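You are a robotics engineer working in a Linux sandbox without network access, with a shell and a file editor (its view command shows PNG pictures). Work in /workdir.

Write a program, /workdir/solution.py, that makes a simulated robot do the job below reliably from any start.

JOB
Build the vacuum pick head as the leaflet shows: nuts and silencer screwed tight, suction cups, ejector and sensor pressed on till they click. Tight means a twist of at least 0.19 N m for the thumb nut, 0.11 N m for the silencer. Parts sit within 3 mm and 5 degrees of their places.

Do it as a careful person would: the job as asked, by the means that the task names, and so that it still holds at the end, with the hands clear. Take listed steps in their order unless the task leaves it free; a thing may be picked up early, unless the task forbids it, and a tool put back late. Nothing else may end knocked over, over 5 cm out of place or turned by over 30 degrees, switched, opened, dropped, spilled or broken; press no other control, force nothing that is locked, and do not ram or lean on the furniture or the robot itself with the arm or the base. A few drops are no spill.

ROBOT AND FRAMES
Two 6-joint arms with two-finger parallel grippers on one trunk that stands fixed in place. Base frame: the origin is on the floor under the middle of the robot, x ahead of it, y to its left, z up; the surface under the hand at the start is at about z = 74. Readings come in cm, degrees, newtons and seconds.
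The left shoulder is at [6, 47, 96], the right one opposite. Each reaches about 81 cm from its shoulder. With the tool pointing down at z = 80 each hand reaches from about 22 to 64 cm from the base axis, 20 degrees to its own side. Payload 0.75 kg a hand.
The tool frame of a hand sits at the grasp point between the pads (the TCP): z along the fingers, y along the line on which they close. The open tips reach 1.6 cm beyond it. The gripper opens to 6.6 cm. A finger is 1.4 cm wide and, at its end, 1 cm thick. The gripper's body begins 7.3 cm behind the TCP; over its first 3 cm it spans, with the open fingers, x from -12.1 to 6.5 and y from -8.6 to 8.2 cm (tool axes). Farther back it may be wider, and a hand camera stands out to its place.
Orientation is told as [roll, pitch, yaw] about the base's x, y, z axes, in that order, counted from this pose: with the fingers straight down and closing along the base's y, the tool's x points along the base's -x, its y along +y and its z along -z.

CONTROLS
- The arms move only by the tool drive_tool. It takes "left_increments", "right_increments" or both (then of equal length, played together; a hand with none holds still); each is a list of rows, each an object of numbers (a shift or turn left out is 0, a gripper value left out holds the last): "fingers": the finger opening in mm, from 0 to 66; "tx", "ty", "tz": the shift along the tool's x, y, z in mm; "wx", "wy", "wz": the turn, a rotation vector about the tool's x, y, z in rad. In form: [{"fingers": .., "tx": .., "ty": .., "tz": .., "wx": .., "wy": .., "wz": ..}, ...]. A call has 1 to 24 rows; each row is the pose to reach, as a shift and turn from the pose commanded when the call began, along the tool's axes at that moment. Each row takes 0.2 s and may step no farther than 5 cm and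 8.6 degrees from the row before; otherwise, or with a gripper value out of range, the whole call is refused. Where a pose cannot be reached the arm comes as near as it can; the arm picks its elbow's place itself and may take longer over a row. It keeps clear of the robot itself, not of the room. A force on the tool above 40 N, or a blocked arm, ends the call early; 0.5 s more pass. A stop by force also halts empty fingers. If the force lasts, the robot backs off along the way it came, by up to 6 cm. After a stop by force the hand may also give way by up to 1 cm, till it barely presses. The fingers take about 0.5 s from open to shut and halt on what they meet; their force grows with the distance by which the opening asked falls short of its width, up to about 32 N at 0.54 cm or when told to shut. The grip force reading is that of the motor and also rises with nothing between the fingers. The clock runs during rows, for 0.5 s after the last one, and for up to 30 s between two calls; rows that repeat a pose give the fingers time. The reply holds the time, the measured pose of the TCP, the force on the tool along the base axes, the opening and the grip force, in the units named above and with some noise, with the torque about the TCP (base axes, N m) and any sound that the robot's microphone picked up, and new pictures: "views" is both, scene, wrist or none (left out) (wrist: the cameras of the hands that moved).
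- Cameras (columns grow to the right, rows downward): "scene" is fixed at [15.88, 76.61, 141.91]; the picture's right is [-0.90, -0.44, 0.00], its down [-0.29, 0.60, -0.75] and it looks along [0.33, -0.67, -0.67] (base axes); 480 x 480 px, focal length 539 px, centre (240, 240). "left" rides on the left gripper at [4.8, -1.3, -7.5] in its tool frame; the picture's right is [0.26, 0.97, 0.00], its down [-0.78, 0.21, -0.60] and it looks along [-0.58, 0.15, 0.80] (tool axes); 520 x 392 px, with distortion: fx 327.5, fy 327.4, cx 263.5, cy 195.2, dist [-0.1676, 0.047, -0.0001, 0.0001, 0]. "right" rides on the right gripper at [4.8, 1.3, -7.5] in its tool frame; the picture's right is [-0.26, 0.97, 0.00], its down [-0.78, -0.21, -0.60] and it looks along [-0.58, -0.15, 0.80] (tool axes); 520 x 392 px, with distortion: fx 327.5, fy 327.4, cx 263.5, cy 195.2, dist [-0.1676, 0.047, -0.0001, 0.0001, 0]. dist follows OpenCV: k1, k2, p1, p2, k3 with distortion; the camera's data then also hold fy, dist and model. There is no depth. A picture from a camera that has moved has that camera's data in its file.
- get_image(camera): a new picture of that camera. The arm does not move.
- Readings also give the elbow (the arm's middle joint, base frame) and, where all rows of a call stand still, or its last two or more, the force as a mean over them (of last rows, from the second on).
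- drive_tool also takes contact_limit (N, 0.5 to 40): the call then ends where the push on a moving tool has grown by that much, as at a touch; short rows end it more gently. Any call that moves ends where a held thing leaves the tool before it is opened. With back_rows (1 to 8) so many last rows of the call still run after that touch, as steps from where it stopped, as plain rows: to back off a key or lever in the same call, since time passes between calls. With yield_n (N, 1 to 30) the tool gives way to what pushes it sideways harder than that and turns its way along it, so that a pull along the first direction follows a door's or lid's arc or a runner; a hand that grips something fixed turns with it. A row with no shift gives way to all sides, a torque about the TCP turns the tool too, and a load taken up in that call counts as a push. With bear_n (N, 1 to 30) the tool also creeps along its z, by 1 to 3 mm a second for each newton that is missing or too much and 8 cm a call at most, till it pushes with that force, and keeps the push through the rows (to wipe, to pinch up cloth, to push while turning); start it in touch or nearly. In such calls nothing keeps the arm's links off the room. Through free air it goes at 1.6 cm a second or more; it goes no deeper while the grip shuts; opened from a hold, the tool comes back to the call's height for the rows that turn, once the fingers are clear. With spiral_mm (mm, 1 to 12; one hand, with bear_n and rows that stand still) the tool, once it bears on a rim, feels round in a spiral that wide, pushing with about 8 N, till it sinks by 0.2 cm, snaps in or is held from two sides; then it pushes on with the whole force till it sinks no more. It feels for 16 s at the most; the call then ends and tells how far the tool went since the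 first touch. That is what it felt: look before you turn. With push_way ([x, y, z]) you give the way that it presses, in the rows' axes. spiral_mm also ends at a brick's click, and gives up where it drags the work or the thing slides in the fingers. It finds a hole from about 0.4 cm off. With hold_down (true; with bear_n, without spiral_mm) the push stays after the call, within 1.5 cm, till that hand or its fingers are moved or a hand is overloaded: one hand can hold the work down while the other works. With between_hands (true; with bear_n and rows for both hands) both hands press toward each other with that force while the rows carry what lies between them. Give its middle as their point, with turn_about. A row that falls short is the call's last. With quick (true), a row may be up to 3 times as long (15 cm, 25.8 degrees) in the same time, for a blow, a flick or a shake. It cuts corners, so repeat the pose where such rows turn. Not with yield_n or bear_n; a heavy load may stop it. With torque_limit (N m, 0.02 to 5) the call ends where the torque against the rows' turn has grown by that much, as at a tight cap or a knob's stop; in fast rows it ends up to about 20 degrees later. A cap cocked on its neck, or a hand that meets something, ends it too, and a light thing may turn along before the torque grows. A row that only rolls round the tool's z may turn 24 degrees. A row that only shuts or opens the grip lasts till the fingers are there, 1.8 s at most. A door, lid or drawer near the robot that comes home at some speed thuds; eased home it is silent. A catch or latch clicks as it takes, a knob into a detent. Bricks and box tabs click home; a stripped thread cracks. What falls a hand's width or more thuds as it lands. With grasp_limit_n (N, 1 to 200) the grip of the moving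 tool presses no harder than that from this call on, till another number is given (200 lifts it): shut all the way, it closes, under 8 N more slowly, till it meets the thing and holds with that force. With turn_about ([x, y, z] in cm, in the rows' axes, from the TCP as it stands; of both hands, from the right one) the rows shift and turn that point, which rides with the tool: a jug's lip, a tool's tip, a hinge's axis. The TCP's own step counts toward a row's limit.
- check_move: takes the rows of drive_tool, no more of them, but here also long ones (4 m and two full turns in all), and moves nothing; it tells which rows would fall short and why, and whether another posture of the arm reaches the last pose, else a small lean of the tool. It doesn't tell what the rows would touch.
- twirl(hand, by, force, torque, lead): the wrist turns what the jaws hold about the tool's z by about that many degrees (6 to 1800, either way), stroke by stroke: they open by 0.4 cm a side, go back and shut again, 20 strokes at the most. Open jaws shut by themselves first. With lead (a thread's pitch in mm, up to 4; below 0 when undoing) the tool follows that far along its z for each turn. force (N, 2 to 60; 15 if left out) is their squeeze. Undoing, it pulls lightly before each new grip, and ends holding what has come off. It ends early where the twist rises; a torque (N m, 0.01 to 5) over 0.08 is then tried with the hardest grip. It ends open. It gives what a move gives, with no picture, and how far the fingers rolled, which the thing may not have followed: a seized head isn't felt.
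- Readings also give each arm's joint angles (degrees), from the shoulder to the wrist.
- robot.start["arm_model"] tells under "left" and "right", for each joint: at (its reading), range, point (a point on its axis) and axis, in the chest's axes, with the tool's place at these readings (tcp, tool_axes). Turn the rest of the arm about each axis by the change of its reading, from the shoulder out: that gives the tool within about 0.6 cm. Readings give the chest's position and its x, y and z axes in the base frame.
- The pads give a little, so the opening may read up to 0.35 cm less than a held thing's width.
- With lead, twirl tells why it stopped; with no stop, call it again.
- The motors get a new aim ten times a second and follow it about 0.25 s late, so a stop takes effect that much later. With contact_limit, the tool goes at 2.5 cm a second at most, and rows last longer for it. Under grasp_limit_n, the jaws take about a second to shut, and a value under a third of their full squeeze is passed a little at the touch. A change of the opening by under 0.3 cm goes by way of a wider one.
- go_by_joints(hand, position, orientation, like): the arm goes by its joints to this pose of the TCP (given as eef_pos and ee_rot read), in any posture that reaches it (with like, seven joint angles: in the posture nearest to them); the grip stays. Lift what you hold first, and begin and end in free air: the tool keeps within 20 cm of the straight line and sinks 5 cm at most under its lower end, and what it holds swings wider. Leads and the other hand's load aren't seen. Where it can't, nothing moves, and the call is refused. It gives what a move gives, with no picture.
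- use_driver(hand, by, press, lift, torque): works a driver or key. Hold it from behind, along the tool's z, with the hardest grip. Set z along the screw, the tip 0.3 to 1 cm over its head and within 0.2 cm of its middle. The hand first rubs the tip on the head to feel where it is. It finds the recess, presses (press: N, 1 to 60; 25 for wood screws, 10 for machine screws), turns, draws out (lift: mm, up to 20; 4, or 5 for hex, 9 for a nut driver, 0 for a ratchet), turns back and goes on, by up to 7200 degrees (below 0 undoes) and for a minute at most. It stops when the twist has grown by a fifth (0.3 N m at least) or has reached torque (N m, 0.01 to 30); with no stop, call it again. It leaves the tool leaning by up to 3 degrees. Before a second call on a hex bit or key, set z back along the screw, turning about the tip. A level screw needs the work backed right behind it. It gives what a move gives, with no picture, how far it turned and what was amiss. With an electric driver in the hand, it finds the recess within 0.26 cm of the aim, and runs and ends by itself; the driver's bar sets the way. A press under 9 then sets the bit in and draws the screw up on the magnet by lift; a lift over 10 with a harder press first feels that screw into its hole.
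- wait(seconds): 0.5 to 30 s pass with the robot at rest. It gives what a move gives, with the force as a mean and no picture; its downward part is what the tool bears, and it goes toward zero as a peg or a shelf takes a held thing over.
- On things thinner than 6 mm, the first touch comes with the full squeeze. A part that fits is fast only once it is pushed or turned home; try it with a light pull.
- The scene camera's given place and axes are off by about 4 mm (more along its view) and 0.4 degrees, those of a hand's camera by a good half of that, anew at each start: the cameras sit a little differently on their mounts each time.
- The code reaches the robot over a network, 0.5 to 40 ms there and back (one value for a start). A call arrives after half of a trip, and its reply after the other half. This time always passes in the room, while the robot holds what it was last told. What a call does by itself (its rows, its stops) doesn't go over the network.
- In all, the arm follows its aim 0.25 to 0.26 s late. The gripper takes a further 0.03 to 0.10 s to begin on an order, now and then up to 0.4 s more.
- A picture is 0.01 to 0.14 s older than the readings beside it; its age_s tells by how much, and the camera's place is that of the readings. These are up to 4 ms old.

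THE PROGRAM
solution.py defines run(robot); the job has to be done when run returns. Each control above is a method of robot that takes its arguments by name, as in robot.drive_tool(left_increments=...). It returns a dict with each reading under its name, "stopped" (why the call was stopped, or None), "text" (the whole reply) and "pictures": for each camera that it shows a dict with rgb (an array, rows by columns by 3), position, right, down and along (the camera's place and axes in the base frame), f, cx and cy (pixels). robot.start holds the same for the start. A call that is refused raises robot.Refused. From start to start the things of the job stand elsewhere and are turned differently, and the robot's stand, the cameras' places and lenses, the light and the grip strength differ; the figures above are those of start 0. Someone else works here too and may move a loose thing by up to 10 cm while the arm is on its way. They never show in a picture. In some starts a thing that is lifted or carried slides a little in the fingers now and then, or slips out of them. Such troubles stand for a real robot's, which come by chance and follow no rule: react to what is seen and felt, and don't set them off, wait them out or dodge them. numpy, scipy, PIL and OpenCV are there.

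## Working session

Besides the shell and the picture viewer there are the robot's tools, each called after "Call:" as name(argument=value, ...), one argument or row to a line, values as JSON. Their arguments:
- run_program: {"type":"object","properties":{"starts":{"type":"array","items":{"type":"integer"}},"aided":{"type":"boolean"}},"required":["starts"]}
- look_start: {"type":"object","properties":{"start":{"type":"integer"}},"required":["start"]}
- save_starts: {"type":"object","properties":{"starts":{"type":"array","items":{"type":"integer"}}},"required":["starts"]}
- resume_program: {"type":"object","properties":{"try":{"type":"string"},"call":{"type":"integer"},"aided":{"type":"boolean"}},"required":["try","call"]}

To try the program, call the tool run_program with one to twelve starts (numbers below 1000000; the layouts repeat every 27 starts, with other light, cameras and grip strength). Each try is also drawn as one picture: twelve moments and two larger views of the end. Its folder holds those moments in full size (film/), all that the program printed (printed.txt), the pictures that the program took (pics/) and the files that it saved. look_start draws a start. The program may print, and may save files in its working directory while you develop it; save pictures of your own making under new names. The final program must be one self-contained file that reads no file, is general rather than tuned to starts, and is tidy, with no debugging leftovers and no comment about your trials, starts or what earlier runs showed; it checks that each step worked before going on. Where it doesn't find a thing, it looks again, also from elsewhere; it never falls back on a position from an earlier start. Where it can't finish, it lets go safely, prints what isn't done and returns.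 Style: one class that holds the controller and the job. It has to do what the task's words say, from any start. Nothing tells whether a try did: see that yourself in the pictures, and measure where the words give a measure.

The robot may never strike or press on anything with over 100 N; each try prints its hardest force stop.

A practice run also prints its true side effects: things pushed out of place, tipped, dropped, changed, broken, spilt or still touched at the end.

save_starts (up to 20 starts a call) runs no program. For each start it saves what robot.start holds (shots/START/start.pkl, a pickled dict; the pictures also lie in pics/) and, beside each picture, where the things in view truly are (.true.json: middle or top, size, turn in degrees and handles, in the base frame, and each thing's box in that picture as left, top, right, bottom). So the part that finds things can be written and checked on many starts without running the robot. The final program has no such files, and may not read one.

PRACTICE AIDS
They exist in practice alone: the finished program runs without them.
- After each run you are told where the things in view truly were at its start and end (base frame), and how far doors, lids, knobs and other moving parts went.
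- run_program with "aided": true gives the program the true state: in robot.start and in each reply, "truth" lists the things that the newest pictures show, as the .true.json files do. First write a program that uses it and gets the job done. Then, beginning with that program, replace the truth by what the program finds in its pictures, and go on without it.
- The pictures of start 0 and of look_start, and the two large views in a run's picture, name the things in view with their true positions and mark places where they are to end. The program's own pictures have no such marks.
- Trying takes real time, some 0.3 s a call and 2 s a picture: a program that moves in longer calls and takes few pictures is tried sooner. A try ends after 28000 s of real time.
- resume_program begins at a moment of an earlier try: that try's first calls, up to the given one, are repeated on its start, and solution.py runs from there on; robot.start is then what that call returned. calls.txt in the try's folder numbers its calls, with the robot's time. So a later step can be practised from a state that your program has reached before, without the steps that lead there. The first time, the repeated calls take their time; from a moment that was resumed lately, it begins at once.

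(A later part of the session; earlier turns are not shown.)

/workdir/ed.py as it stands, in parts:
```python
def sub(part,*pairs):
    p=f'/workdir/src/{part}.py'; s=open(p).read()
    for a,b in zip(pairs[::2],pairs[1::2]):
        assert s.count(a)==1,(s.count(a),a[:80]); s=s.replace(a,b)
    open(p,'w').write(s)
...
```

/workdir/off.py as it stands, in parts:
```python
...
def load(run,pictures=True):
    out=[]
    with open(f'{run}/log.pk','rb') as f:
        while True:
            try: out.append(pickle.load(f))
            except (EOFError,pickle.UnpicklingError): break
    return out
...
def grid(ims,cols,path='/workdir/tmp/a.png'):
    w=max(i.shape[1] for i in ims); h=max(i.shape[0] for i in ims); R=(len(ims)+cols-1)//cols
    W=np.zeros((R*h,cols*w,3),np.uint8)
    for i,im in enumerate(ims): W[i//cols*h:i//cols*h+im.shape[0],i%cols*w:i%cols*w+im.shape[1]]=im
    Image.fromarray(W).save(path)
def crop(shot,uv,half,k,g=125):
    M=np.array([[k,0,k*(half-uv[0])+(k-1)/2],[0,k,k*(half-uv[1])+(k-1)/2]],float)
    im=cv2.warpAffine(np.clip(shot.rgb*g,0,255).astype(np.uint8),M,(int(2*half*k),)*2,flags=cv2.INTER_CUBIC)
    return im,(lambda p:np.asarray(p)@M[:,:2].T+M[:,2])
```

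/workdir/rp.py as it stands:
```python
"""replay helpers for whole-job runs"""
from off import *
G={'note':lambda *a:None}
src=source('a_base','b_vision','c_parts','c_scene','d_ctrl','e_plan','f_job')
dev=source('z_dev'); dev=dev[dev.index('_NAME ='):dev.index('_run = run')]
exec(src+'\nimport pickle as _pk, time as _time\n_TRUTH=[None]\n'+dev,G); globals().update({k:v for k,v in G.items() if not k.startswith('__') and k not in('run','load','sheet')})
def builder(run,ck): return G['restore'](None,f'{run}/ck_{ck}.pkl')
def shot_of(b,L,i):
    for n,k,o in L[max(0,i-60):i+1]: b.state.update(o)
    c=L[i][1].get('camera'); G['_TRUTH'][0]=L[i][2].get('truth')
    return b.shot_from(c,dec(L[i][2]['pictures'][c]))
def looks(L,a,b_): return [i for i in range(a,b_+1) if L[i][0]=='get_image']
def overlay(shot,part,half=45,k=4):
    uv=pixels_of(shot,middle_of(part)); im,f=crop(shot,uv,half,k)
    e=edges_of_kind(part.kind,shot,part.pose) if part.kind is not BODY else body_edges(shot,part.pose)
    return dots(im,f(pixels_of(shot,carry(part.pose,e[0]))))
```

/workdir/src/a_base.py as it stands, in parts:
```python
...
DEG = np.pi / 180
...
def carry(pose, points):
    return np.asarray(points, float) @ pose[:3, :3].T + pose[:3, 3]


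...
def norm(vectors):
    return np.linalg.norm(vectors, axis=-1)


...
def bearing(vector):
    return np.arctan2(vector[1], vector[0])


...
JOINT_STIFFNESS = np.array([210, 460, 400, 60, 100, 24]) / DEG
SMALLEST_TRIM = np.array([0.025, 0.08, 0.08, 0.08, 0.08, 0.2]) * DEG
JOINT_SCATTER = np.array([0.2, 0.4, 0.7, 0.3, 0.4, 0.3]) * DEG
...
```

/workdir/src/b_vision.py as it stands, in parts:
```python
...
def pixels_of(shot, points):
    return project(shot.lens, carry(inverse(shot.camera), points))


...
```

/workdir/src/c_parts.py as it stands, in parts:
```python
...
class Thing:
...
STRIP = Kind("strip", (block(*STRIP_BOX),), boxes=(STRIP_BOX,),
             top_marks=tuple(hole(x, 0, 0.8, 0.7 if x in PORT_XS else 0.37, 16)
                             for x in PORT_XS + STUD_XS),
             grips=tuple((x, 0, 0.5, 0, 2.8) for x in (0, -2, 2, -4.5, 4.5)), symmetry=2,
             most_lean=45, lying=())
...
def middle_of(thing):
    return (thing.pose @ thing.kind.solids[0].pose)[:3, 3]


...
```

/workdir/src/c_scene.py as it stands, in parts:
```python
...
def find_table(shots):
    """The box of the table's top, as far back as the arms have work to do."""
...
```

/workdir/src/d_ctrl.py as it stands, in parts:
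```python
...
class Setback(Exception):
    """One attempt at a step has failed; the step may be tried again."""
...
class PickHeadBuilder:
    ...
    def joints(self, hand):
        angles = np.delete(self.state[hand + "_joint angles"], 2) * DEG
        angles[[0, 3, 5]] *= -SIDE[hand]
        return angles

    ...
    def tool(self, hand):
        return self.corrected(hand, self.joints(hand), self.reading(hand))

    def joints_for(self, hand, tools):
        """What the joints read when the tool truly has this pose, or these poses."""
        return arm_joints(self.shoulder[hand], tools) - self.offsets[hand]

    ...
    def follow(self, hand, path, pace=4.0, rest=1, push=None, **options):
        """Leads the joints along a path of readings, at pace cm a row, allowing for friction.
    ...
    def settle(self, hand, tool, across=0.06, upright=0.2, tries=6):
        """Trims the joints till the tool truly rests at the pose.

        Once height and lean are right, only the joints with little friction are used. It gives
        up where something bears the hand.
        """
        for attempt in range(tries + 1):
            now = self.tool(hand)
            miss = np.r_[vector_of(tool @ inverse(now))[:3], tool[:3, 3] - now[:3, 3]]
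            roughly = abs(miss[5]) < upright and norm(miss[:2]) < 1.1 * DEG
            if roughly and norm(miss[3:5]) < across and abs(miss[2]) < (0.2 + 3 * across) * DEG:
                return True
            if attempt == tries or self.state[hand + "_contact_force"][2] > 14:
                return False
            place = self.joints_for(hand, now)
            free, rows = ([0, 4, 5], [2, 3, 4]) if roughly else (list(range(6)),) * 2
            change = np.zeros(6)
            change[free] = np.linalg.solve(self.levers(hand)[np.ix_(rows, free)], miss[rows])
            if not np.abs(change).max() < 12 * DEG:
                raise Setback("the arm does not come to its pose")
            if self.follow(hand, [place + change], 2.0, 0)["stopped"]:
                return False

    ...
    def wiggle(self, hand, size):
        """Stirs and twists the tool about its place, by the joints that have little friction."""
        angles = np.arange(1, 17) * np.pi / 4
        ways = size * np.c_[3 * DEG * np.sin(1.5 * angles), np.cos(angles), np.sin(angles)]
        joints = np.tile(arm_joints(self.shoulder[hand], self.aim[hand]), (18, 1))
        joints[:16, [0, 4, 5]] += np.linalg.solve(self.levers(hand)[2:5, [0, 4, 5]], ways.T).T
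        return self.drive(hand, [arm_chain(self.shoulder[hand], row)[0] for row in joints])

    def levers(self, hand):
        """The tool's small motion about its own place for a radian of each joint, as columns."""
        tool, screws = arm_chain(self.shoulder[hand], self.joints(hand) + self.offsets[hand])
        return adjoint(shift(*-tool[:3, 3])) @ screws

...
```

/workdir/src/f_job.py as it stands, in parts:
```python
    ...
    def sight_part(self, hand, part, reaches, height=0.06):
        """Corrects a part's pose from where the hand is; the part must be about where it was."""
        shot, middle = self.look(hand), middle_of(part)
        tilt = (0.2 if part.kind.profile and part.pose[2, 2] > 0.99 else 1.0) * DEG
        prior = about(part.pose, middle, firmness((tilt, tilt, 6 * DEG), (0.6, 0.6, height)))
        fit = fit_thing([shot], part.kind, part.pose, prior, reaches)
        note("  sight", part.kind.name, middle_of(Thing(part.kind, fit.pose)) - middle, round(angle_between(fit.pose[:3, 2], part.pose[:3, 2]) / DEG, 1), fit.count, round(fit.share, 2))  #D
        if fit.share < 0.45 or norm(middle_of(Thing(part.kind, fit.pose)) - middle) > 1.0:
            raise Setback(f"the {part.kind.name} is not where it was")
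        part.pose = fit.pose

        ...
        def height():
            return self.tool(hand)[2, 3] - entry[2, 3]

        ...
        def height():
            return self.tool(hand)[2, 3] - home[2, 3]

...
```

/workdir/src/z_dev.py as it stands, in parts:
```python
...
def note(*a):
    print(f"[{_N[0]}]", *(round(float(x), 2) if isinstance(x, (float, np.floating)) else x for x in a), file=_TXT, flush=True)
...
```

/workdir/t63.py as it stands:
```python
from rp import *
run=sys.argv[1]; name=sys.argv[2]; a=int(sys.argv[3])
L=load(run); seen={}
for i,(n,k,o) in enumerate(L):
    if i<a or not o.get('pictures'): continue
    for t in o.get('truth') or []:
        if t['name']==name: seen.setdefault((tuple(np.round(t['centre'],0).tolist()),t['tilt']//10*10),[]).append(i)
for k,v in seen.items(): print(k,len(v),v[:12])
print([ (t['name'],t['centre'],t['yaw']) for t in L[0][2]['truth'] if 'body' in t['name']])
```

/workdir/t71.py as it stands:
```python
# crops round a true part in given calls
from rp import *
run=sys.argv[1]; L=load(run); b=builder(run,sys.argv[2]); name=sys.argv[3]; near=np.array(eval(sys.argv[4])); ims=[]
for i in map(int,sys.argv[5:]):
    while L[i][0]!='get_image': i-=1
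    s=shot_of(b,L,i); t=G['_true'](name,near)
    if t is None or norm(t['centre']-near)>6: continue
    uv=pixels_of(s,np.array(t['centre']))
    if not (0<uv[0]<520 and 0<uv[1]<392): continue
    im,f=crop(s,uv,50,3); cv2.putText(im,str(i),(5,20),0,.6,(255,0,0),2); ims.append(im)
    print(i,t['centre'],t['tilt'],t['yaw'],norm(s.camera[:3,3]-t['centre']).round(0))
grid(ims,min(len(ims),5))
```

```bash
cd /workdir && grep -a -h SETBACK runs/0{28,29,30,31,34,35}*/notes.txt | sed 's/^\[[0-9]*\] //' | cut -c1-70 | sort | uniq -c | sort -rn | head -40; grep -a -E "not come to its pose|did not get to its place" runs/0{28,29,30,31,34,35}*/notes.txt | cut -c1-100; grep -a -h Setback runs/032*/printed.txt | sort | uniq -c
```

```text
     37 SETBACK the nut is not where it was 
     32 SETBACK no nut is to be seen 
     23 SETBACK the strip is not where it was 
     21 SETBACK the hand did not get to its place 
     18 SETBACK the stem has slipped 
     18 SETBACK the nut has slipped 
     17 SETBACK the cup cannot be grasped 
     12 SETBACK no stem is to be seen 
      9 SETBACK the strip is not where it was
      9 SETBACK the strip has slipped 
      9 SETBACK the cup has slipped 
      8 SETBACK the ejector cannot be grasped 
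      7 SETBACK the silencer is not where it was
      6 SETBACK the stem is not where it was 
      5 SETBACK the nut is not where it was
      5 SETBACK no silencer is to be seen
      4 SETBACK the fingers did not close on the part as they should 
      4 SETBACK the cup is not where it was 
      4 SETBACK the body's channel cannot be cleared 
      3 SETBACK the nut has not stayed on its seat 
      3 SETBACK the nut cannot be grasped on its seat 
      3 SETBACK the ejector has slipped 
      3 SETBACK the ejector cannot be grasped
      3 SETBACK the cup lay in the body's channel 
      3 SETBACK the cup is not where it was
      2 SETBACK the strip lies out of reach 
      2 SETBACK the silencer does not go home
      2 SETBACK the sensor has slipped 
      2 SETBACK the cup cannot be brought there as it is held
      2 SETBACK the arm does not come to its pose 
      2 SETBACK in calibration
      1 SETBACK the strip does not go home 
      1 SETBACK the stem does not go home 
      1 SETBACK the stem does not go home
      1 SETBACK the silencer is not where it was 
      1 SETBACK the silencer has slipped 
      1 SETBACK the sensor is not where it was
      1 SETBACK the sensor does not go home 
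      1 SETBACK the nut is the other way up 
      1 SETBACK the hand did not get to its place
runs/028_start2/notes.txt:[791] SETBACK the hand did not get to its place
runs/034_start162/notes.txt:[641] SETBACK the hand did not get to its place 
runs/034_start162/notes.txt:[680] SETBACK the hand did not get to its place 
runs/034_start162/notes.txt:[720] SETBACK the hand did not get to its place 
runs/034_start162/notes.txt:[760] SETBACK the hand did not get to its place 
runs/034_start162/notes.txt:[800] SETBACK the hand did not get to its place 
runs/034_start162/notes.txt:[839] SETBACK the hand did not get to its place 
runs/034_start162/notes.txt:[877] SETBACK the hand did not get to its place 
runs/034_start162/notes.txt:[917] SETBACK the hand did not get to its place 
runs/034_start171/notes.txt:[285] SETBACK the hand did not get to its place 
runs/034_start171/notes.txt:[325] SETBACK the hand did not get to its place 
runs/034_start171/notes.txt:[365] SETBACK the hand did not get to its place 
runs/034_start202/notes.txt:[193] SETBACK the hand did not get to its place 
runs/034_start202/notes.txt:[263] SETBACK the hand did not get to its place 
runs/034_start204/notes.txt:[184] SETBACK the hand did not get to its place 
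runs/034_start204/notes.txt:[299] SETBACK the hand did not get to its place 
runs/034_start204/notes.txt:[365] SETBACK the hand did not get to its place 
runs/034_start204/notes.txt:[431] SETBACK the hand did not get to its place 
runs/034_start204/notes.txt:[497] SETBACK the hand did not get to its place 
runs/035_start150/notes.txt:[212] SETBACK the hand did not get to its place 
runs/035_start152/notes.txt:[510] SETBACK the hand did not get to its place 
runs/035_start152/notes.txt:[711] SETBACK the arm does not come to its pose 
runs/035_start152/notes.txt:[750] SETBACK the arm does not come to its pose 
runs/035_start177/notes.txt:[651] SETBACK the hand did not get to its place 
```

```bash
cd /workdir && python3 t71.py runs/035_start141 5 nut "(38,-19,76)" 497 499 501 503 505 507 510 512 514 516 518 520 546 548 550 552 554 556 559 561 563 565 567 569
```

```text
499 [37.8, -19.1, 75.8] 90 -58.0 41.0
501 [37.8, -19.1, 75.8] 90 -58.0 44.0
503 [37.8, -19.1, 75.8] 90 -58.0 35.0
514 [37.8, -19.1, 75.8] 90 -58.0 46.0
550 [37.8, -19.1, 75.8] 90 -58.0 49.0
559 [37.8, -19.1, 75.8] 90 -58.0 51.0
561 [37.8, -19.1, 75.8] 90 -58.0 42.0
563 [37.8, -19.1, 75.8] 90 -58.0 41.0
```

View /workdir/tmp/a.png

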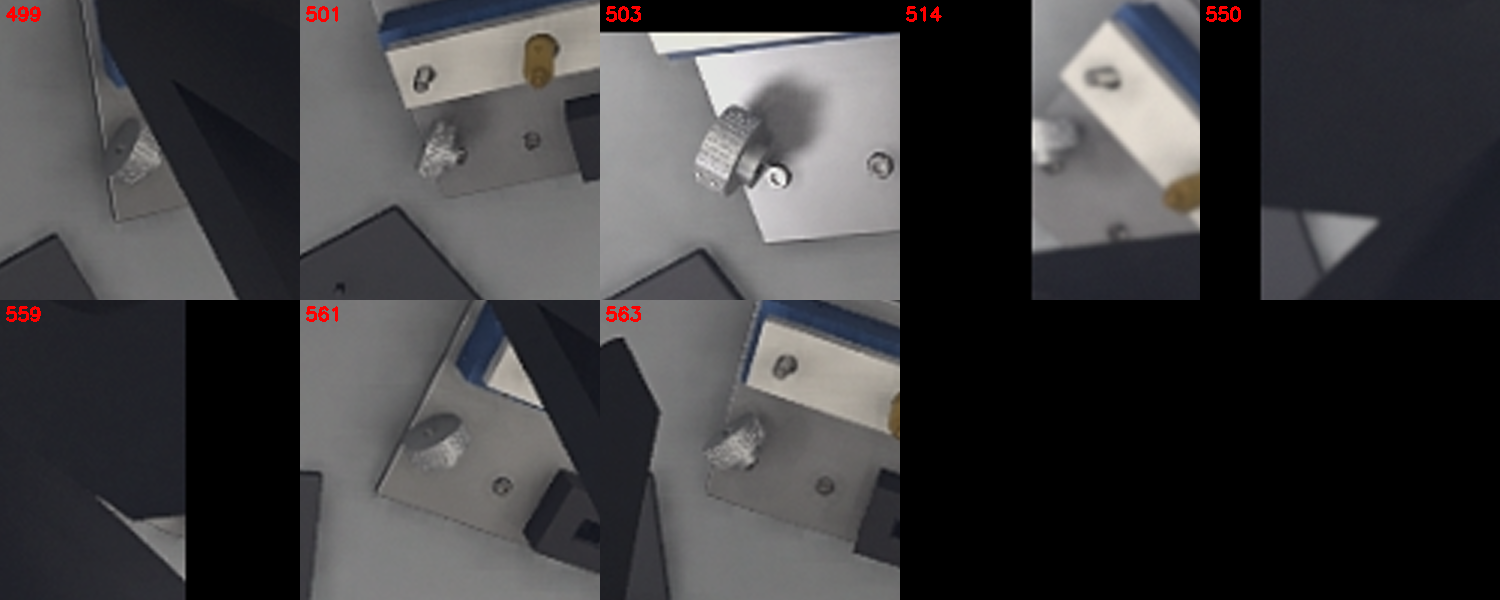

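```bash
cd /workdir && cat > t72.py <<'EOF'
import glob,re
for f in sorted(glob.glob('runs/0*_start*/notes.txt')):
    n=int(f[5:8])
    if n<24: continue
    L=open(f,errors='ignore').read().split('\n')
    for i,l in enumerate(L):
        if 'SETBACK' in l and ('slipped' in l or 'slip' in l):
            prev=[x for x in L[max(0,i-4):i]]
            if any('DROP' in x for x in prev): continue
            done=any('CK 13' in x for x in L)
            print(f[5:-10],l[:60],'| OK' if done else '| FAIL','|',' / '.join(x[:70] for x in L[i-3:i] if 'STOP' not in x))
EOF
python3 t72.py; cat runs/032*/printed.txt | sort | uniq -c
```

```text
034_start202 [797] SETBACK the nut has slipped  | FAIL | [795]   held nut 0.96 74 / [797] SOUND ['heard: thud, thud']
034_start207 [229] SETBACK the stem has slipped  | OK | [226]   at grasp [-0.01  0.07  0.09] true-est [-0.89  0.22 -0.07] tilt / [227]   shut 1.04 1.2 / [228]   held stem 0.9 60
035_start150 [254] SETBACK the stem has slipped  | FAIL | [252]   shut 5.09 5.2 / [253]   held stem 0.4 51
035_start150 [316] SETBACK the stem has slipped  | FAIL | [313]   at grasp [ 0.03  0.07 -0.05] true-est [-0.37 -0.17  0.06] tilt / [314]   shut 1.06 1.2 / [315]   held stem 0.86 97
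     12 The pick head is built.
```

```bash
cd /workdir && for s in 177 157; do echo "=== $s"; awk '/DROP/{f=1} f' runs/035_start$s/notes.txt | grep -a -v -E "body \[|survey|stroke|sight nut|centre" | cut -c1-190 | head -75; done
```

```text
=== 177
[96] DROP stem [5.44 0.97 8.97]
[98] SETBACK the stem has slipped 
[128] inspect stem [41.75 43.82 77.26] ste(42,44,0.7 m0.84) ste(48,40,0.7 m0.82)
[128] FETCH stem left cost 0.3 lean 0/0 grip [0.  0.  3.7] -> seat
[130]   sight stem [ 0.03  0.   -0.08] 0.3 79 0.98
[133]   sight stem [ 0.03 -0.   -0.  ] 0.1 98 0.92
[133]   at grasp [ 0.04  0.01 -0.06] true-est [ 0.08 -0.2  -0.05] tilt 0/1
[134]   shut 1.06 1.2
[135]   held stem 0.79 55
[138]   load -0.04 [ 0.37  0.02 -0.77] 65 41 0.82 (65, 66) H [-0.04  0.    3.76] true-est [-0.17 -0.1   0.02] tilt 1/0
[138]   SLID to [-0.08  0.03  3.86] True
[144]   peck stem [-0.06 -0.02  0.24] -0.27 [ 0.01  0.01 -0.32]  TRUE [-0.04  0.03 -0.19] False
[152]   peck stem [0.01 0.03 0.34] -0.25 [-0.01  0.03 -0.3 ]  TRUE [-0.17  0.2  -0.17] False
[159]   peck stem [-0.01  0.01  0.24] -0.19 [ 0.09  0.01 -0.19]  TRUE [ 0.18 -0.06 -0.06] False
[162]   load -0.04 [-0.02  0.    0.02] 64 65 0.82 (64, 64) H [-0.08  0.03  3.86] true-est [-0.25 -0.09  0.15] tilt 1/0
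[170]   peck stem [-0.05  0.05  0.11] -0.3 [-0.01  0.01 -0.42]  TRUE [-0.04  0.03 -0.28] True
[172]   lowered -0.03
[178]   sits stem [ 0.04 -0.02 -0.08] 1.0 103 true [-7.54 -2.83  4.  ] tilt 0 yaw 309
[178] CK 0 clock 346.1 cpu 125
[182] inspect stem [47.93 39.71 77.28] ste(48,40,0.7 m0.87) cup(54,45,1.2 t89 m0.82)
[182] FETCH stem left cost 0.3 lean 0/0 grip [0.  0.  3.7] -> seat
[184]   sight stem [ 0.04 -0.01 -0.06] 0.3 76 0.97
[187]   sight stem [ 0.02 -0.01  0.01] 0.2 93 0.87
[187]   at grasp [0.07 0.02 0.04] true-est [-0.1  -0.32 -0.01] tilt 0/1
[188]   shut 1.03 1.2
[189]   held stem 0.8 52
[192]   load 1.63 [ 0.57  0.01 -0.91] 66 40 0.84 (56, 66) H [-0.08 -0.    3.66] true-est [-0.3  -0.15  0.04] tilt 1/0
[192]   SLID to [-0.06  0.03  3.71] True
[198]   peck stem [ 0.05 -0.04  0.44] -0.19 [-0.06  0.01 -0.24]  TRUE [-0.18  0.07 -0.16] False
[202]   peck stem [0.06 0.02 0.38] -0.13 [ 0.01  0.02 -0.13]  TRUE [-0.25  0.2  -0.05] False
[206]   peck stem [-0.04  0.05  0.25] -0.3 [-0.08  0.03 -0.49]  TRUE [-0.09 -0.   -0.41] True
[208]   lowered -0.05
[214]   sits stem [ 0.03 -0.03 -0.11] 1.0 98 true [-2.5  -2.75  4.  ] tilt 0 yaw 129
[214] CK 1 clock 394.6 cpu 134
[218] inspect stem [61.76  8.27 76.59] ste(62,8,0.1 m0.92)
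[218] FETCH stem left cost 2.3 lean 30/30 grip [-0.39  0.23  3.98] -> seat
[220]   sight stem [ 0.08 -0.02 -0.07] 0.2 122 0.98
[223]   sight stem [-0.01 -0.03  0.04] 0.2 124 0.95
[223]   at grasp [ 0.1  -0.03  0.1 ] true-est [-0.45 -0.39 -0.06] tilt 0/1
[224]   shut 1.09 1.2
[225]   held stem 0.88 100
[228]   load -0.02 [0.01 0.01 0.03] 97 96 0.84 (97, 97) H [ 1.47 -0.    3.58] true-est [-0.17 -0.06 -0.01] tilt 0/1
[234]   peck stem [0.03 0.   0.33] 0.02 [-0.06  0.06  0.01]  TRUE [-0.08  0.23  0.  ] False
[239]   peck stem [-0.04 -0.01  0.37] 0.01 [0.04 0.07 0.  ]  TRUE [-0.13  0.33 -0.01] False
[243]   peck stem [ 0.05 -0.01  0.3 ] -0.12 [-0.16 -0.02 -0.54]  TRUE [-0.07  0.07 -0.55] True
[245]   lowered 0.01
[251]   sits stem [ 0.03 -0.05  0.  ] 0.99 102 true [ 2.52 -2.78  4.  ] tilt 0 yaw 21
[251] CK 2 clock 441.3 cpu 141
[255] inspect stem [48.46 21.15 75.47] ste(47,21,0.6 m0.40)
[255] FETCH stem left cost 0.8 lean 0/0 grip [0.   0.   4.45] -> seat
[257]   sight stem [0.06 0.23 0.02] 0.1 18 0.22
[257] SETBACK the stem is not where it was 
[287] inspect stem [46.31 21.54 77.06] ste(47,21,0.5 m0.43)
[287] FETCH stem left cost 0.8 lean 0/0 grip [0.   0.   4.45] -> seat
[289]   sight stem [-0.25 -0.01 -0.01] 0.0 10 0.13
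[289] SETBACK the stem is not where it was 
[314] CHANNEL 0 [1] 2.19 0.4 left [[-3.87 -2.85  2.62]
 [15.33 -2.85  2.62]]
[324]   cleared [15.06 -2.9   2.3 ] [-14.5, 6.3, 2.2]
[327] SETBACK no stem is to be seen 
[360] inspect stem [54.93 25.83 75.48] ste(55,26,1.8 t94 m0.81)
[360] SHIFT stem left cost 13.1 lean 90/5 grip [0.   1.25 3.2 ] -> [26.18 -9.82 75.12] -0.1
[362]   sight stem [ 0.03  0.   -0.07] 0.5 136 0.95
[366]   sight stem [ 0.03 -0.03  0.03] 0.7 130 0.94
[366]   at grasp [ 0.12 -0.01 -0.  ] true-est [-0.18 -0.32 -0.06] tilt 93/94
[367]   shut 1.05 1.2
[368]   held stem 0.96 116
[371]   load -0.02 [-0.07  0.03  0.35] 89 91 0.79 (89, 102) H [ 3.06 -0.    1.3 ] true-est [-0.52 -0.14 -0.08] tilt 92/97
[375]   placed [0.04 0.02 0.13] [26.18 -9.82 75.12]
[382] inspect stem [28.04 -7.98 74.81] ste(28,-8,1.1 t97 m0.84)
[382] FETCH stem left cost 6.7 lean 45/52 grip [0.   1.2  3.77] -> seat
[384]   sight stem [-0.27 -0.29 -0.03] 2.8 73 0.84
[387]   sight stem [0.21 0.19 0.03] 2.0 78 0.94
[387]   at grasp [-0.15 -0.03  0.27] true-est [-0.49 -0.04  0.05] tilt 97/97
[388]   shut 1.06 1.2
=== 157
[154] DROP stem [-5.25  0.07  9.41]
[156] SETBACK the stem has slipped 
[185] inspect stem [32.05  6.37 79.07] ste(33,7,0.5 m0.40)
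[185] FETCH stem left cost 0.8 lean 0/0 grip [0.   0.   4.45] -> seat
[189]   sight stem [-0.09  0.17 -0.02] 0.1 29 0.4
[189] SETBACK the stem is not where it was 
[219] inspect stem [55.98 17.5  76.5 ] ste(56,17,-0.1 m0.99)
[219] FETCH stem left cost 0.4 lean 8/8 grip [-0.06  0.03  3.7 ] -> seat
[221]   sight stem [ 0.1  -0.   -0.12] 0.2 85 0.92
[224]   sight stem [ 0.01 -0.02  0.06] 0.2 102 0.96
[224]   at grasp [ 0.09 -0.    0.09] true-est [ 0.04 -0.74  0.19] tilt 0/0
[225]   shut 1.1 1.2
[226]   held stem 0.93 74
[229]   load 0.01 [0.   0.   0.01] 66 65 0.82 (66, 66) H [0.31 0.   3.59] true-est [-0.11 -0.42 -0.08] tilt 1/0
[234]   peck stem [-0.03  0.04  0.35] -0.11 [ 0.02  0.02 -0.15]  TRUE [-0.02  0.04 -0.22] False
[238]   peck stem [-0.03  0.06  0.36] 0.03 [ 0.03  0.05 -0.03]  TRUE [-0.08  0.23 -0.11] False
[242]   peck stem [ 0.07 -0.03  0.41] -0.29 [-0.07  0.16 -0.61]  TRUE [-0.04  0.04 -0.69] True
[244]   lowered -0.01
[250]   sits stem [ 0.01 -0.01  0.02] 0.9 89 true [-2.47 -2.8   4.  ] tilt 0 yaw 114
[250] CK 1 clock 483.8 cpu 180
[254] inspect stem [57.51  8.1  76.46] ste(58,8,-0.1 m0.96)
[254] FETCH stem left cost 1.4 lean 23/23 grip [-0.3   0.17  4.03] -> seat
[256]   sight stem [ 0.05 -0.03 -0.17] 0.2 114 0.96
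[260]   sight stem [ 0.06 -0.01  0.11] 0.2 126 0.98
[260]   at grasp [ 0.2  -0.02  0.22] true-est [ 0.01 -0.78  0.12] tilt 0/0
[261]   shut 1.07 1.2
[262]   held stem 0.91 97
[265]   load -0.02 [ 0.01  0.   -0.01] 94 94 0.88 (94, 93) H [1.02 0.   3.64] true-est [-0.13 -0.45 -0.05] tilt 1/0
[271]   peck stem [-0.04  0.03  0.25] -0.11 [-0.1   0.1  -0.57]  TRUE [-0.13  0.16 -0.62] True
[273]   lowered 0.07
[279]   sits stem [ 0.03 -0.02  0.01] 1.0 99 true [ 2.57 -2.86  4.  ] tilt 0 yaw 359
[279] CK 2 clock 521.4 cpu 186
[283] inspect stem [33.9   7.44 75.37] 
[283] CHANNEL 0 [-1] 2.43 0.38 left [[  4.53   3.56   2.41]
 [-14.67   3.56   2.41]]
[291] SOUND ['heard: thud']
[291]   cleared [-14.43   3.41   2.37] [4.0, -5.5, -4.7]
[294] SETBACK the stem is not where it was 
[322] CHANNEL 0 [1] 2.25 0.4 right [[-3.87 -2.85  2.62]
 [15.33 -2.85  2.62]]
[332]   cleared [15.21 -2.75  2.61] [-9.8, -7.2, 1.6]
[335] SETBACK no stem is to be seen 
[363] CHANNEL 0 [-1] 2.43 0.38 left [[  4.53   3.56   2.41]
 [-14.67   3.56   2.41]]
[376]   cleared [-14.83   3.61   2.41] [4.9, -6.6, -3.7]
[379] SETBACK no stem is to be seen 
[407] CHANNEL 0 [1] 2.25 0.4 right [[-3.87 -2.85  2.62]
 [15.33 -2.85  2.62]]
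[415]   cleared [15.22 -2.98  2.49] [-9.0, -8.7, 2.1]
[418] SETBACK no stem is to be seen 
[446] CHANNEL 0 [-1] 2.43 0.38 left [[  4.53   3.56   2.41]
 [-14.67   3.56   2.41]]
[457]   cleared [-14.66   3.55   2.34] [4.6, -6.4, -4.2]
[460] SETBACK no stem is to be seen 
[488] CHANNEL 0 [1] 2.24 0.4 right [[-3.87 -2.85  2.62]
 [15.33 -2.85  2.62]]
[497]   cleared [15.2  -2.8   2.54] [-9.8, -9.2, 0.6]
[500] SETBACK no stem is to be seen 
[528] CHANNEL 0 [-1] 2.43 0.38 left [[  4.53   3.56   2.41]
 [-14.67   3.56   2.41]]
[539]   cleared [-14.62   3.6    2.48] [4.3, -6.3, -4.0]
[542] SETBACK no stem is to be seen 
[570] CHANNEL 0 [1] 2.25 0.4 right [[-3.87 -2.85  2.62]
 [15.33 -2.85  2.62]]
[579]   cleared [15.21 -2.77  2.51] [-10.6, -9.7, 0.0]
[582] SETBACK no stem is to be seen 
[610] CHANNEL 0 [-1] 2.43 0.38 left [[  4.53   3.56   2.41]
 [-14.67   3.56   2.41]]
[620]   cleared [-14.62   3.6    2.28] [1.9, -2.7, -4.4]
[623] SETBACK no stem is to be seen 
[651] CHANNEL 0 [1] 2.25 0.4 right [[-3.87 -2.85  2.62]
 [15.33 -2.85  2.62]]
[663]   cleared [15.16 -2.78  2.48] [-9.0, -6.8, 1.7]
[666] SETBACK no stem is to be seen 
[694] CHANNEL 0 [-1] 2.43 0.38 left [[  4.53   3.56   2.41]
```

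```bash
cd /workdir && awk '/DROP nut/{f=1} f' runs/035_start177/notes.txt | grep -a -v -E "body \[|stroke|sight nut|centre" | cut -c1-200 | head -24; python3 t63.py runs/035_start177 "thumb nut" 600; cat > t73.py <<'EOF'
from rp import *
run=sys.argv[1]; L=load(run); b=builder(run,sys.argv[2]); end=int(sys.argv[3]); p=np.array(eval(sys.argv[4]))
idx=looks(L,end-26,end); shots=[shot_of(b,L,i) for i in idx]
print(find_table(shots)); ims=[]
for i,s in zip(idx,shots):
    uv=pixels_of(s,p)
    if 0<uv[0]<520 and 0<uv[1]<392:
        im,f=crop(s,uv,50,3); cv2.putText(im,str(i),(5,20),0,.6,(255,0,0),2); ims.append(im)
grid(ims,min(len(ims),5))
EOF
python3 t73.py runs/035_start141 5 472 "(29.7,-64.6,75)"
```

```text
[619] DROP nut [-4.06  1.03  8.91]
[621] SETBACK the nut has slipped 
[646] second pass nut nut(54,-30,-0.0 m0.43) nut(30,-54,0.1 m0.32) nut(71,-54,0.0 m0.30)
[646] survey lea(79,13,0.0 m0.75) ste(48,40,-0.0 m0.87) fit(41,-22,-0.0 m0.97) str(54,-24,0.0 m0.85) cup(32,9,0.0 m1.00) cup(29,35,-0.0 m0.99) sen(45,8,0.0 m0.97) cup(27,48,-0.0 m0.92) eje(39,-10,-0.3
[646] CHANNEL 0 [1] 2.17 0.4 left [[-3.87 -2.85  2.62]
 [15.33 -2.85  2.62]]
[651] SETBACK the hand did not get to its place 
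[679] second pass nut nut(26,-54,-0.0 m0.32) nut(55,-54,0.5 t47 m0.31) nut(61,-54,0.0 m0.26)
[679] survey lea(79,13,0.0 m0.75) ste(48,40,0.1 m0.65) fit(41,-22,-0.0 m0.94) str(54,-24,0.0 m0.83) eje(39,-10,0.0 m1.00) cup(27,48,0.0 m0.99) cup(32,9,0.0 m0.99) cup(29,35,0.0 m0.98) sen(45,8,0.1 m0.
[679] CHANNEL 0 [-1] 2.06 0.4 left [[  4.53  -2.85   2.62]
 [-14.67  -2.85   2.62]]
[690]   cleared [-14.61  -2.88   2.68] [4.0, -6.0, -3.1]
[693] SETBACK no nut is to be seen 
[721] second pass nut nut(66,26,0.1 m0.54) nut(49,-55,-0.1 m0.48) nut(77,-55,0.5 t43 m0.48) nut(53,-55,0.9 t72 m0.47)
[721] survey lea(79,13,0.0 m0.70) ste(48,40,0.1 m0.79) fit(41,-22,-0.0 m0.97) str(54,-24,0.1 m0.80) cup(27,48,0.0 m0.99) cup(32,9,-0.2 m0.98) cup(29,35,-0.0 m0.98) eje(39,-10,-0.1 m0.96) sen(45,8,-0.0
[721] CHANNEL 0 [1] 2.18 0.4 left [[-3.87 -2.85  2.62]
 [15.33 -2.85  2.62]]
[733]   cleared [15.17 -2.92  2.36] [-13.0, 7.4, 1.8]
[736] SETBACK no nut is to be seen 
[764] second pass nut nut(65,24,0.6 t40 m0.34) nut(71,-54,1.2 t86 m0.28) nut(30,-54,-0.1 m0.27)
[764] survey lea(79,13,0.0 m0.73) ste(48,40,-0.0 m0.91) fit(41,-22,-0.1 m0.96) str(54,-24,-0.0 m0.85) cup(32,9,0.0 m0.99) cup(29,35,-0.0 m0.98) cup(27,48,0.0 m0.95) sen(45,8,0.1 m0.93) eje(39,-10,-0.3
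[764] CHANNEL 0 [-1] 2.06 0.4 left [[  4.53  -2.85   2.62]
 [-14.67  -2.85   2.62]]
[773]   cleared [-14.56  -2.86   2.72] [4.7, -5.0, -3.7]
((30.0, 17.0, 78.0), 0) 150 [607, 609, 612, 615, 617, 623, 625, 627, 629, 631, 633, 636]
((34.0, -0.0, 75.0), 0) 5 [607, 609, 612, 615, 617]
((38.0, 22.0, 76.0), 90) 26 [623, 625, 627, 629, 631, 633, 636, 638, 640, 642, 644, 646]
((23.0, 22.0, 75.0), 90) 119 [698, 700, 702, 704, 706, 708, 711, 713, 715, 717, 719, 721]
[('pick head body', [46.2, 19.2, 76.4], -2.0)]
((np.float64(26.00000000000002), np.float64(-65.0), 0), (79.0, np.float64(58.800000000001944), 0))
```

View /workdir/tmp/a.png

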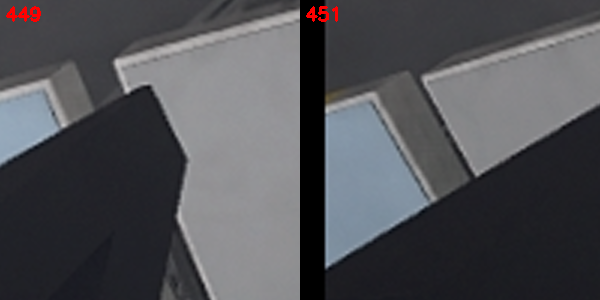

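```bash
cd /workdir && python3 t73.py runs/035_start177 5 721 "(22.6,22,75.2)"; python3 - <<'EOF'
import sys; sys.argv=['x']
from rp import *
for r in ['035_start177','035_start157','035_start152','035_start141','035_start145','035_start148','035_start160']:
    b=builder('runs/'+r,'0'); print(r,np.round(b.table,1).tolist(), b.body[:2,3].round(1), round(bearing(b.body[:3,0])/DEG), carry(b.body,[(-18,0.3,0),(18,0.3,0)])[:,:2].round(0).tolist())
EOF
```

```text
((np.float64(21.600000000000016), np.float64(-54.79999999999967), 0), (79.0, np.float64(65.0), 0))
035_start177 [[21.6, -54.8, 0.0], [79.0, 65.0, 0.0]] [42.  21.4] 6 [[24.0, 20.0], [60.0, 24.0]]
035_start157 [[21.6, -64.8, 0.0], [79.0, 60.0, 0.0]] [37.3  3.2] -33 [[22.0, 13.0], [53.0, -6.0]]
035_start152 [[19.6, -65.0, 0.0], [79.0, 59.2, 0.0]] [40.5 -3.6] -90 [[41.0, 14.0], [41.0, -22.0]]
035_start141 [[26.0, -65.0, 0.0], [79.0, 58.8, 0.0]] [40.1 -6.5] -110 [[46.0, 10.0], [34.0, -24.0]]
035_start145 [[18.0, -59.2, 0.0], [79.0, 64.8, 0.0]] [42.8  6.5] -90 [[43.0, 24.0], [43.0, -12.0]]
035_start148 [[26.4, -65.0, 0.0], [79.0, 54.0, 0.0]] [44.7 -8.4] -93 [[46.0, 10.0], [44.0, -26.0]]
035_start160 [[21.6, -65.0, 0.0], [79.0, 58.8, 0.0]] [39.1  2.6] 46 [[26.0, -10.0], [51.0, 16.0]]
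```

View /workdir/tmp/a.png

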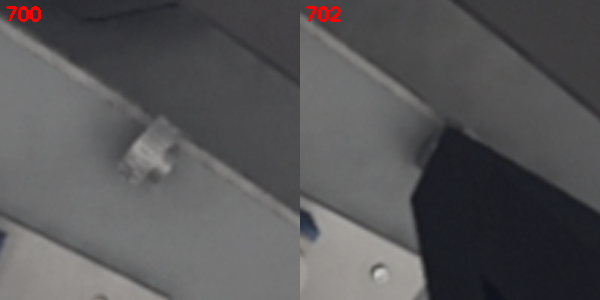

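```bash
cd /workdir && cat ed.py t67.py && cat > tmp/e1.py <<'EOF'
from ed import sub
sub('f_job','''        if fit.share < 0.45 or norm(middle_of(Thing(part.kind, fit.pose)) - middle) > 1.0:
''','''        least = 0.62 if part.kind is STRIP else 0.45
        if fit.share < least or norm(middle_of(Thing(part.kind, fit.pose)) - middle) > 1.0:
''')
sub('f_job','''        """Corrects a part's pose from where the hand is; the part must be about where it was."""
''','''        """Corrects a part's pose from where the hand is; the part must be about where it was.

        Half of the strip's edges match even where it has been moved along itself.
        """
''')
sub('d_ctrl','''            place = self.joints_for(hand, now)
            free, rows = ([0, 4, 5], [2, 3, 4]) if roughly else (list(range(6)),) * 2
            change = np.zeros(6)
            change[free] = np.linalg.solve(self.levers(hand)[np.ix_(rows, free)], miss[rows])
            if not np.abs(change).max() < 12 * DEG:
                raise Setback("the arm does not come to its pose")
            if self.follow(hand, [place + change], 2.0, 0)["stopped"]:
''','''            levers, change = self.levers(hand), np.zeros(6)
            change[EASY_JOINTS] = np.linalg.solve(levers[2:5, EASY_JOINTS], miss[2:5])
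            if not roughly or abs(levers[5] @ change) > upright:
                if roughly: note("  six joints", miss[3:], levers[5] @ change)  #D
                change = np.linalg.solve(levers, miss)
            if not np.abs(change).max() < 12 * DEG:
                raise Setback("the arm does not come to its pose")
            if self.follow(hand, [self.joints_for(hand, now) + change], 2.0, 0)["stopped"]:
''')
sub('d_ctrl','''        Once height and lean are right, only the joints with little friction are used. It gives
        up where something bears the hand.
''','''        Once height and lean are right, only the joints with little friction are used, if they
        keep the height. It gives up where something bears the hand.
''')
sub('d_ctrl','''        joints[:16, [0, 4, 5]] += np.linalg.solve(self.levers(hand)[2:5, [0, 4, 5]], ways.T).T
''','''        joints[:16, EASY_JOINTS] += np.linalg.solve(self.levers(hand)[2:5, EASY_JOINTS], ways.T).T
''')
sub('a_base','''SMALLEST_TRIM = ''','''EASY_JOINTS = [0, 4, 5]
SMALLEST_TRIM = ''')
EOF
python3 tmp/e1.py
cat > t74.py <<'EOF'
# how large would the height error of easy trims be in natural runs?
from rp import *
import glob
out=[]
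for run in sorted(glob.glob('runs/03[0145]_start*')):
    try: b=builder(run,'cal')
    except Exception as e: continue
    L=load(run); ws=[]
    for i,(n,k,o) in enumerate(L):
        b.state.update(o)
        if n!='drive_tool' or i<45: continue
        h='left' if 'left_increments' in k else 'right'
        if b.tool(h)[2,3]>84: continue
        lv=b.levers(h); M=np.linalg.solve(lv[2:5][:,[0,4,5]].T,lv[5,[0,4,5]])
        ws.append(norm(M[1:]))
    out+=ws
out=np.array(out); print(len(out),np.percentile(out,[50,75,90,95,99,99.9]).round(2),(out>1).mean(),(out>2).mean())
EOF
python3 t74.py
```

```text
def sub(part,*pairs):
    p=f'/workdir/src/{part}.py'; s=open(p).read()
    for a,b in zip(pairs[::2],pairs[1::2]):
        assert s.count(a)==1,(s.count(a),a[:80]); s=s.replace(a,b)
    open(p,'w').write(s)
def block(part,start,end,new):
    """replace from the line holding start up to (not including) the text end"""
    p=f'/workdir/src/{part}.py'; s=open(p).read()
    assert s.count(start)==1,(s.count(start),start); i=s.index(start); j=s.index(end,i+len(start)) if end else len(s)
    open(p,'w').write(s[:i]+new+s[j:])
from rp import *
last=[None]; G['note']=lambda *a:last.__setitem__(0,a)
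for run in sorted(glob.glob('runs/03[04]_start*'))[int(sys.argv[1])::2]:
    out=[]
    for ck in ('1','5','8','12'):
        if not os.path.exists(f'{run}/ck_{ck}.pkl'): continue
        b=builder(run,ck); s=''
        for x,w in ((3,(1,-1)),(0,(1,)),(0,(-1,))):
            t=time.time()
            try: h,a,e=b.way_through_channel(x,w); s+=h[0]+'%d'%(10*last[0][4])
            except Setback: s+='--'
        out.append(s)
    out and print(run[5:],*out,round(time.time()-t,1),flush=True)Traceback (most recent call last):
  File "/workdir/t74.py", line 8, in <module>
    L=load(run); ws=[]
  File "/workdir/off.py", line 11, in load
    with open(f'{run}/log.pk','rb') as f:
         ~~~~^^^^^^^^^^^^^^^^^^^^^^
FileNotFoundError: [Errno 2] No such file or directory: 'runs/030_start136/log.pk'
```

```bash
cd /workdir && sed -i "s#runs/03\[0145\]_start\*#runs/03[45]_start*#" t74.py && python3 t74.py; df -h /workdir | tail -1; ls runs/*/log.pk | wc -l; nproc
```

```text
8314 [ 0.01  0.14  0.43  0.67  2.35 19.64] 0.02189078662496993 0.014433485686793361
/dev/vda        252G  8.0G   74G  10% /
78
2
```

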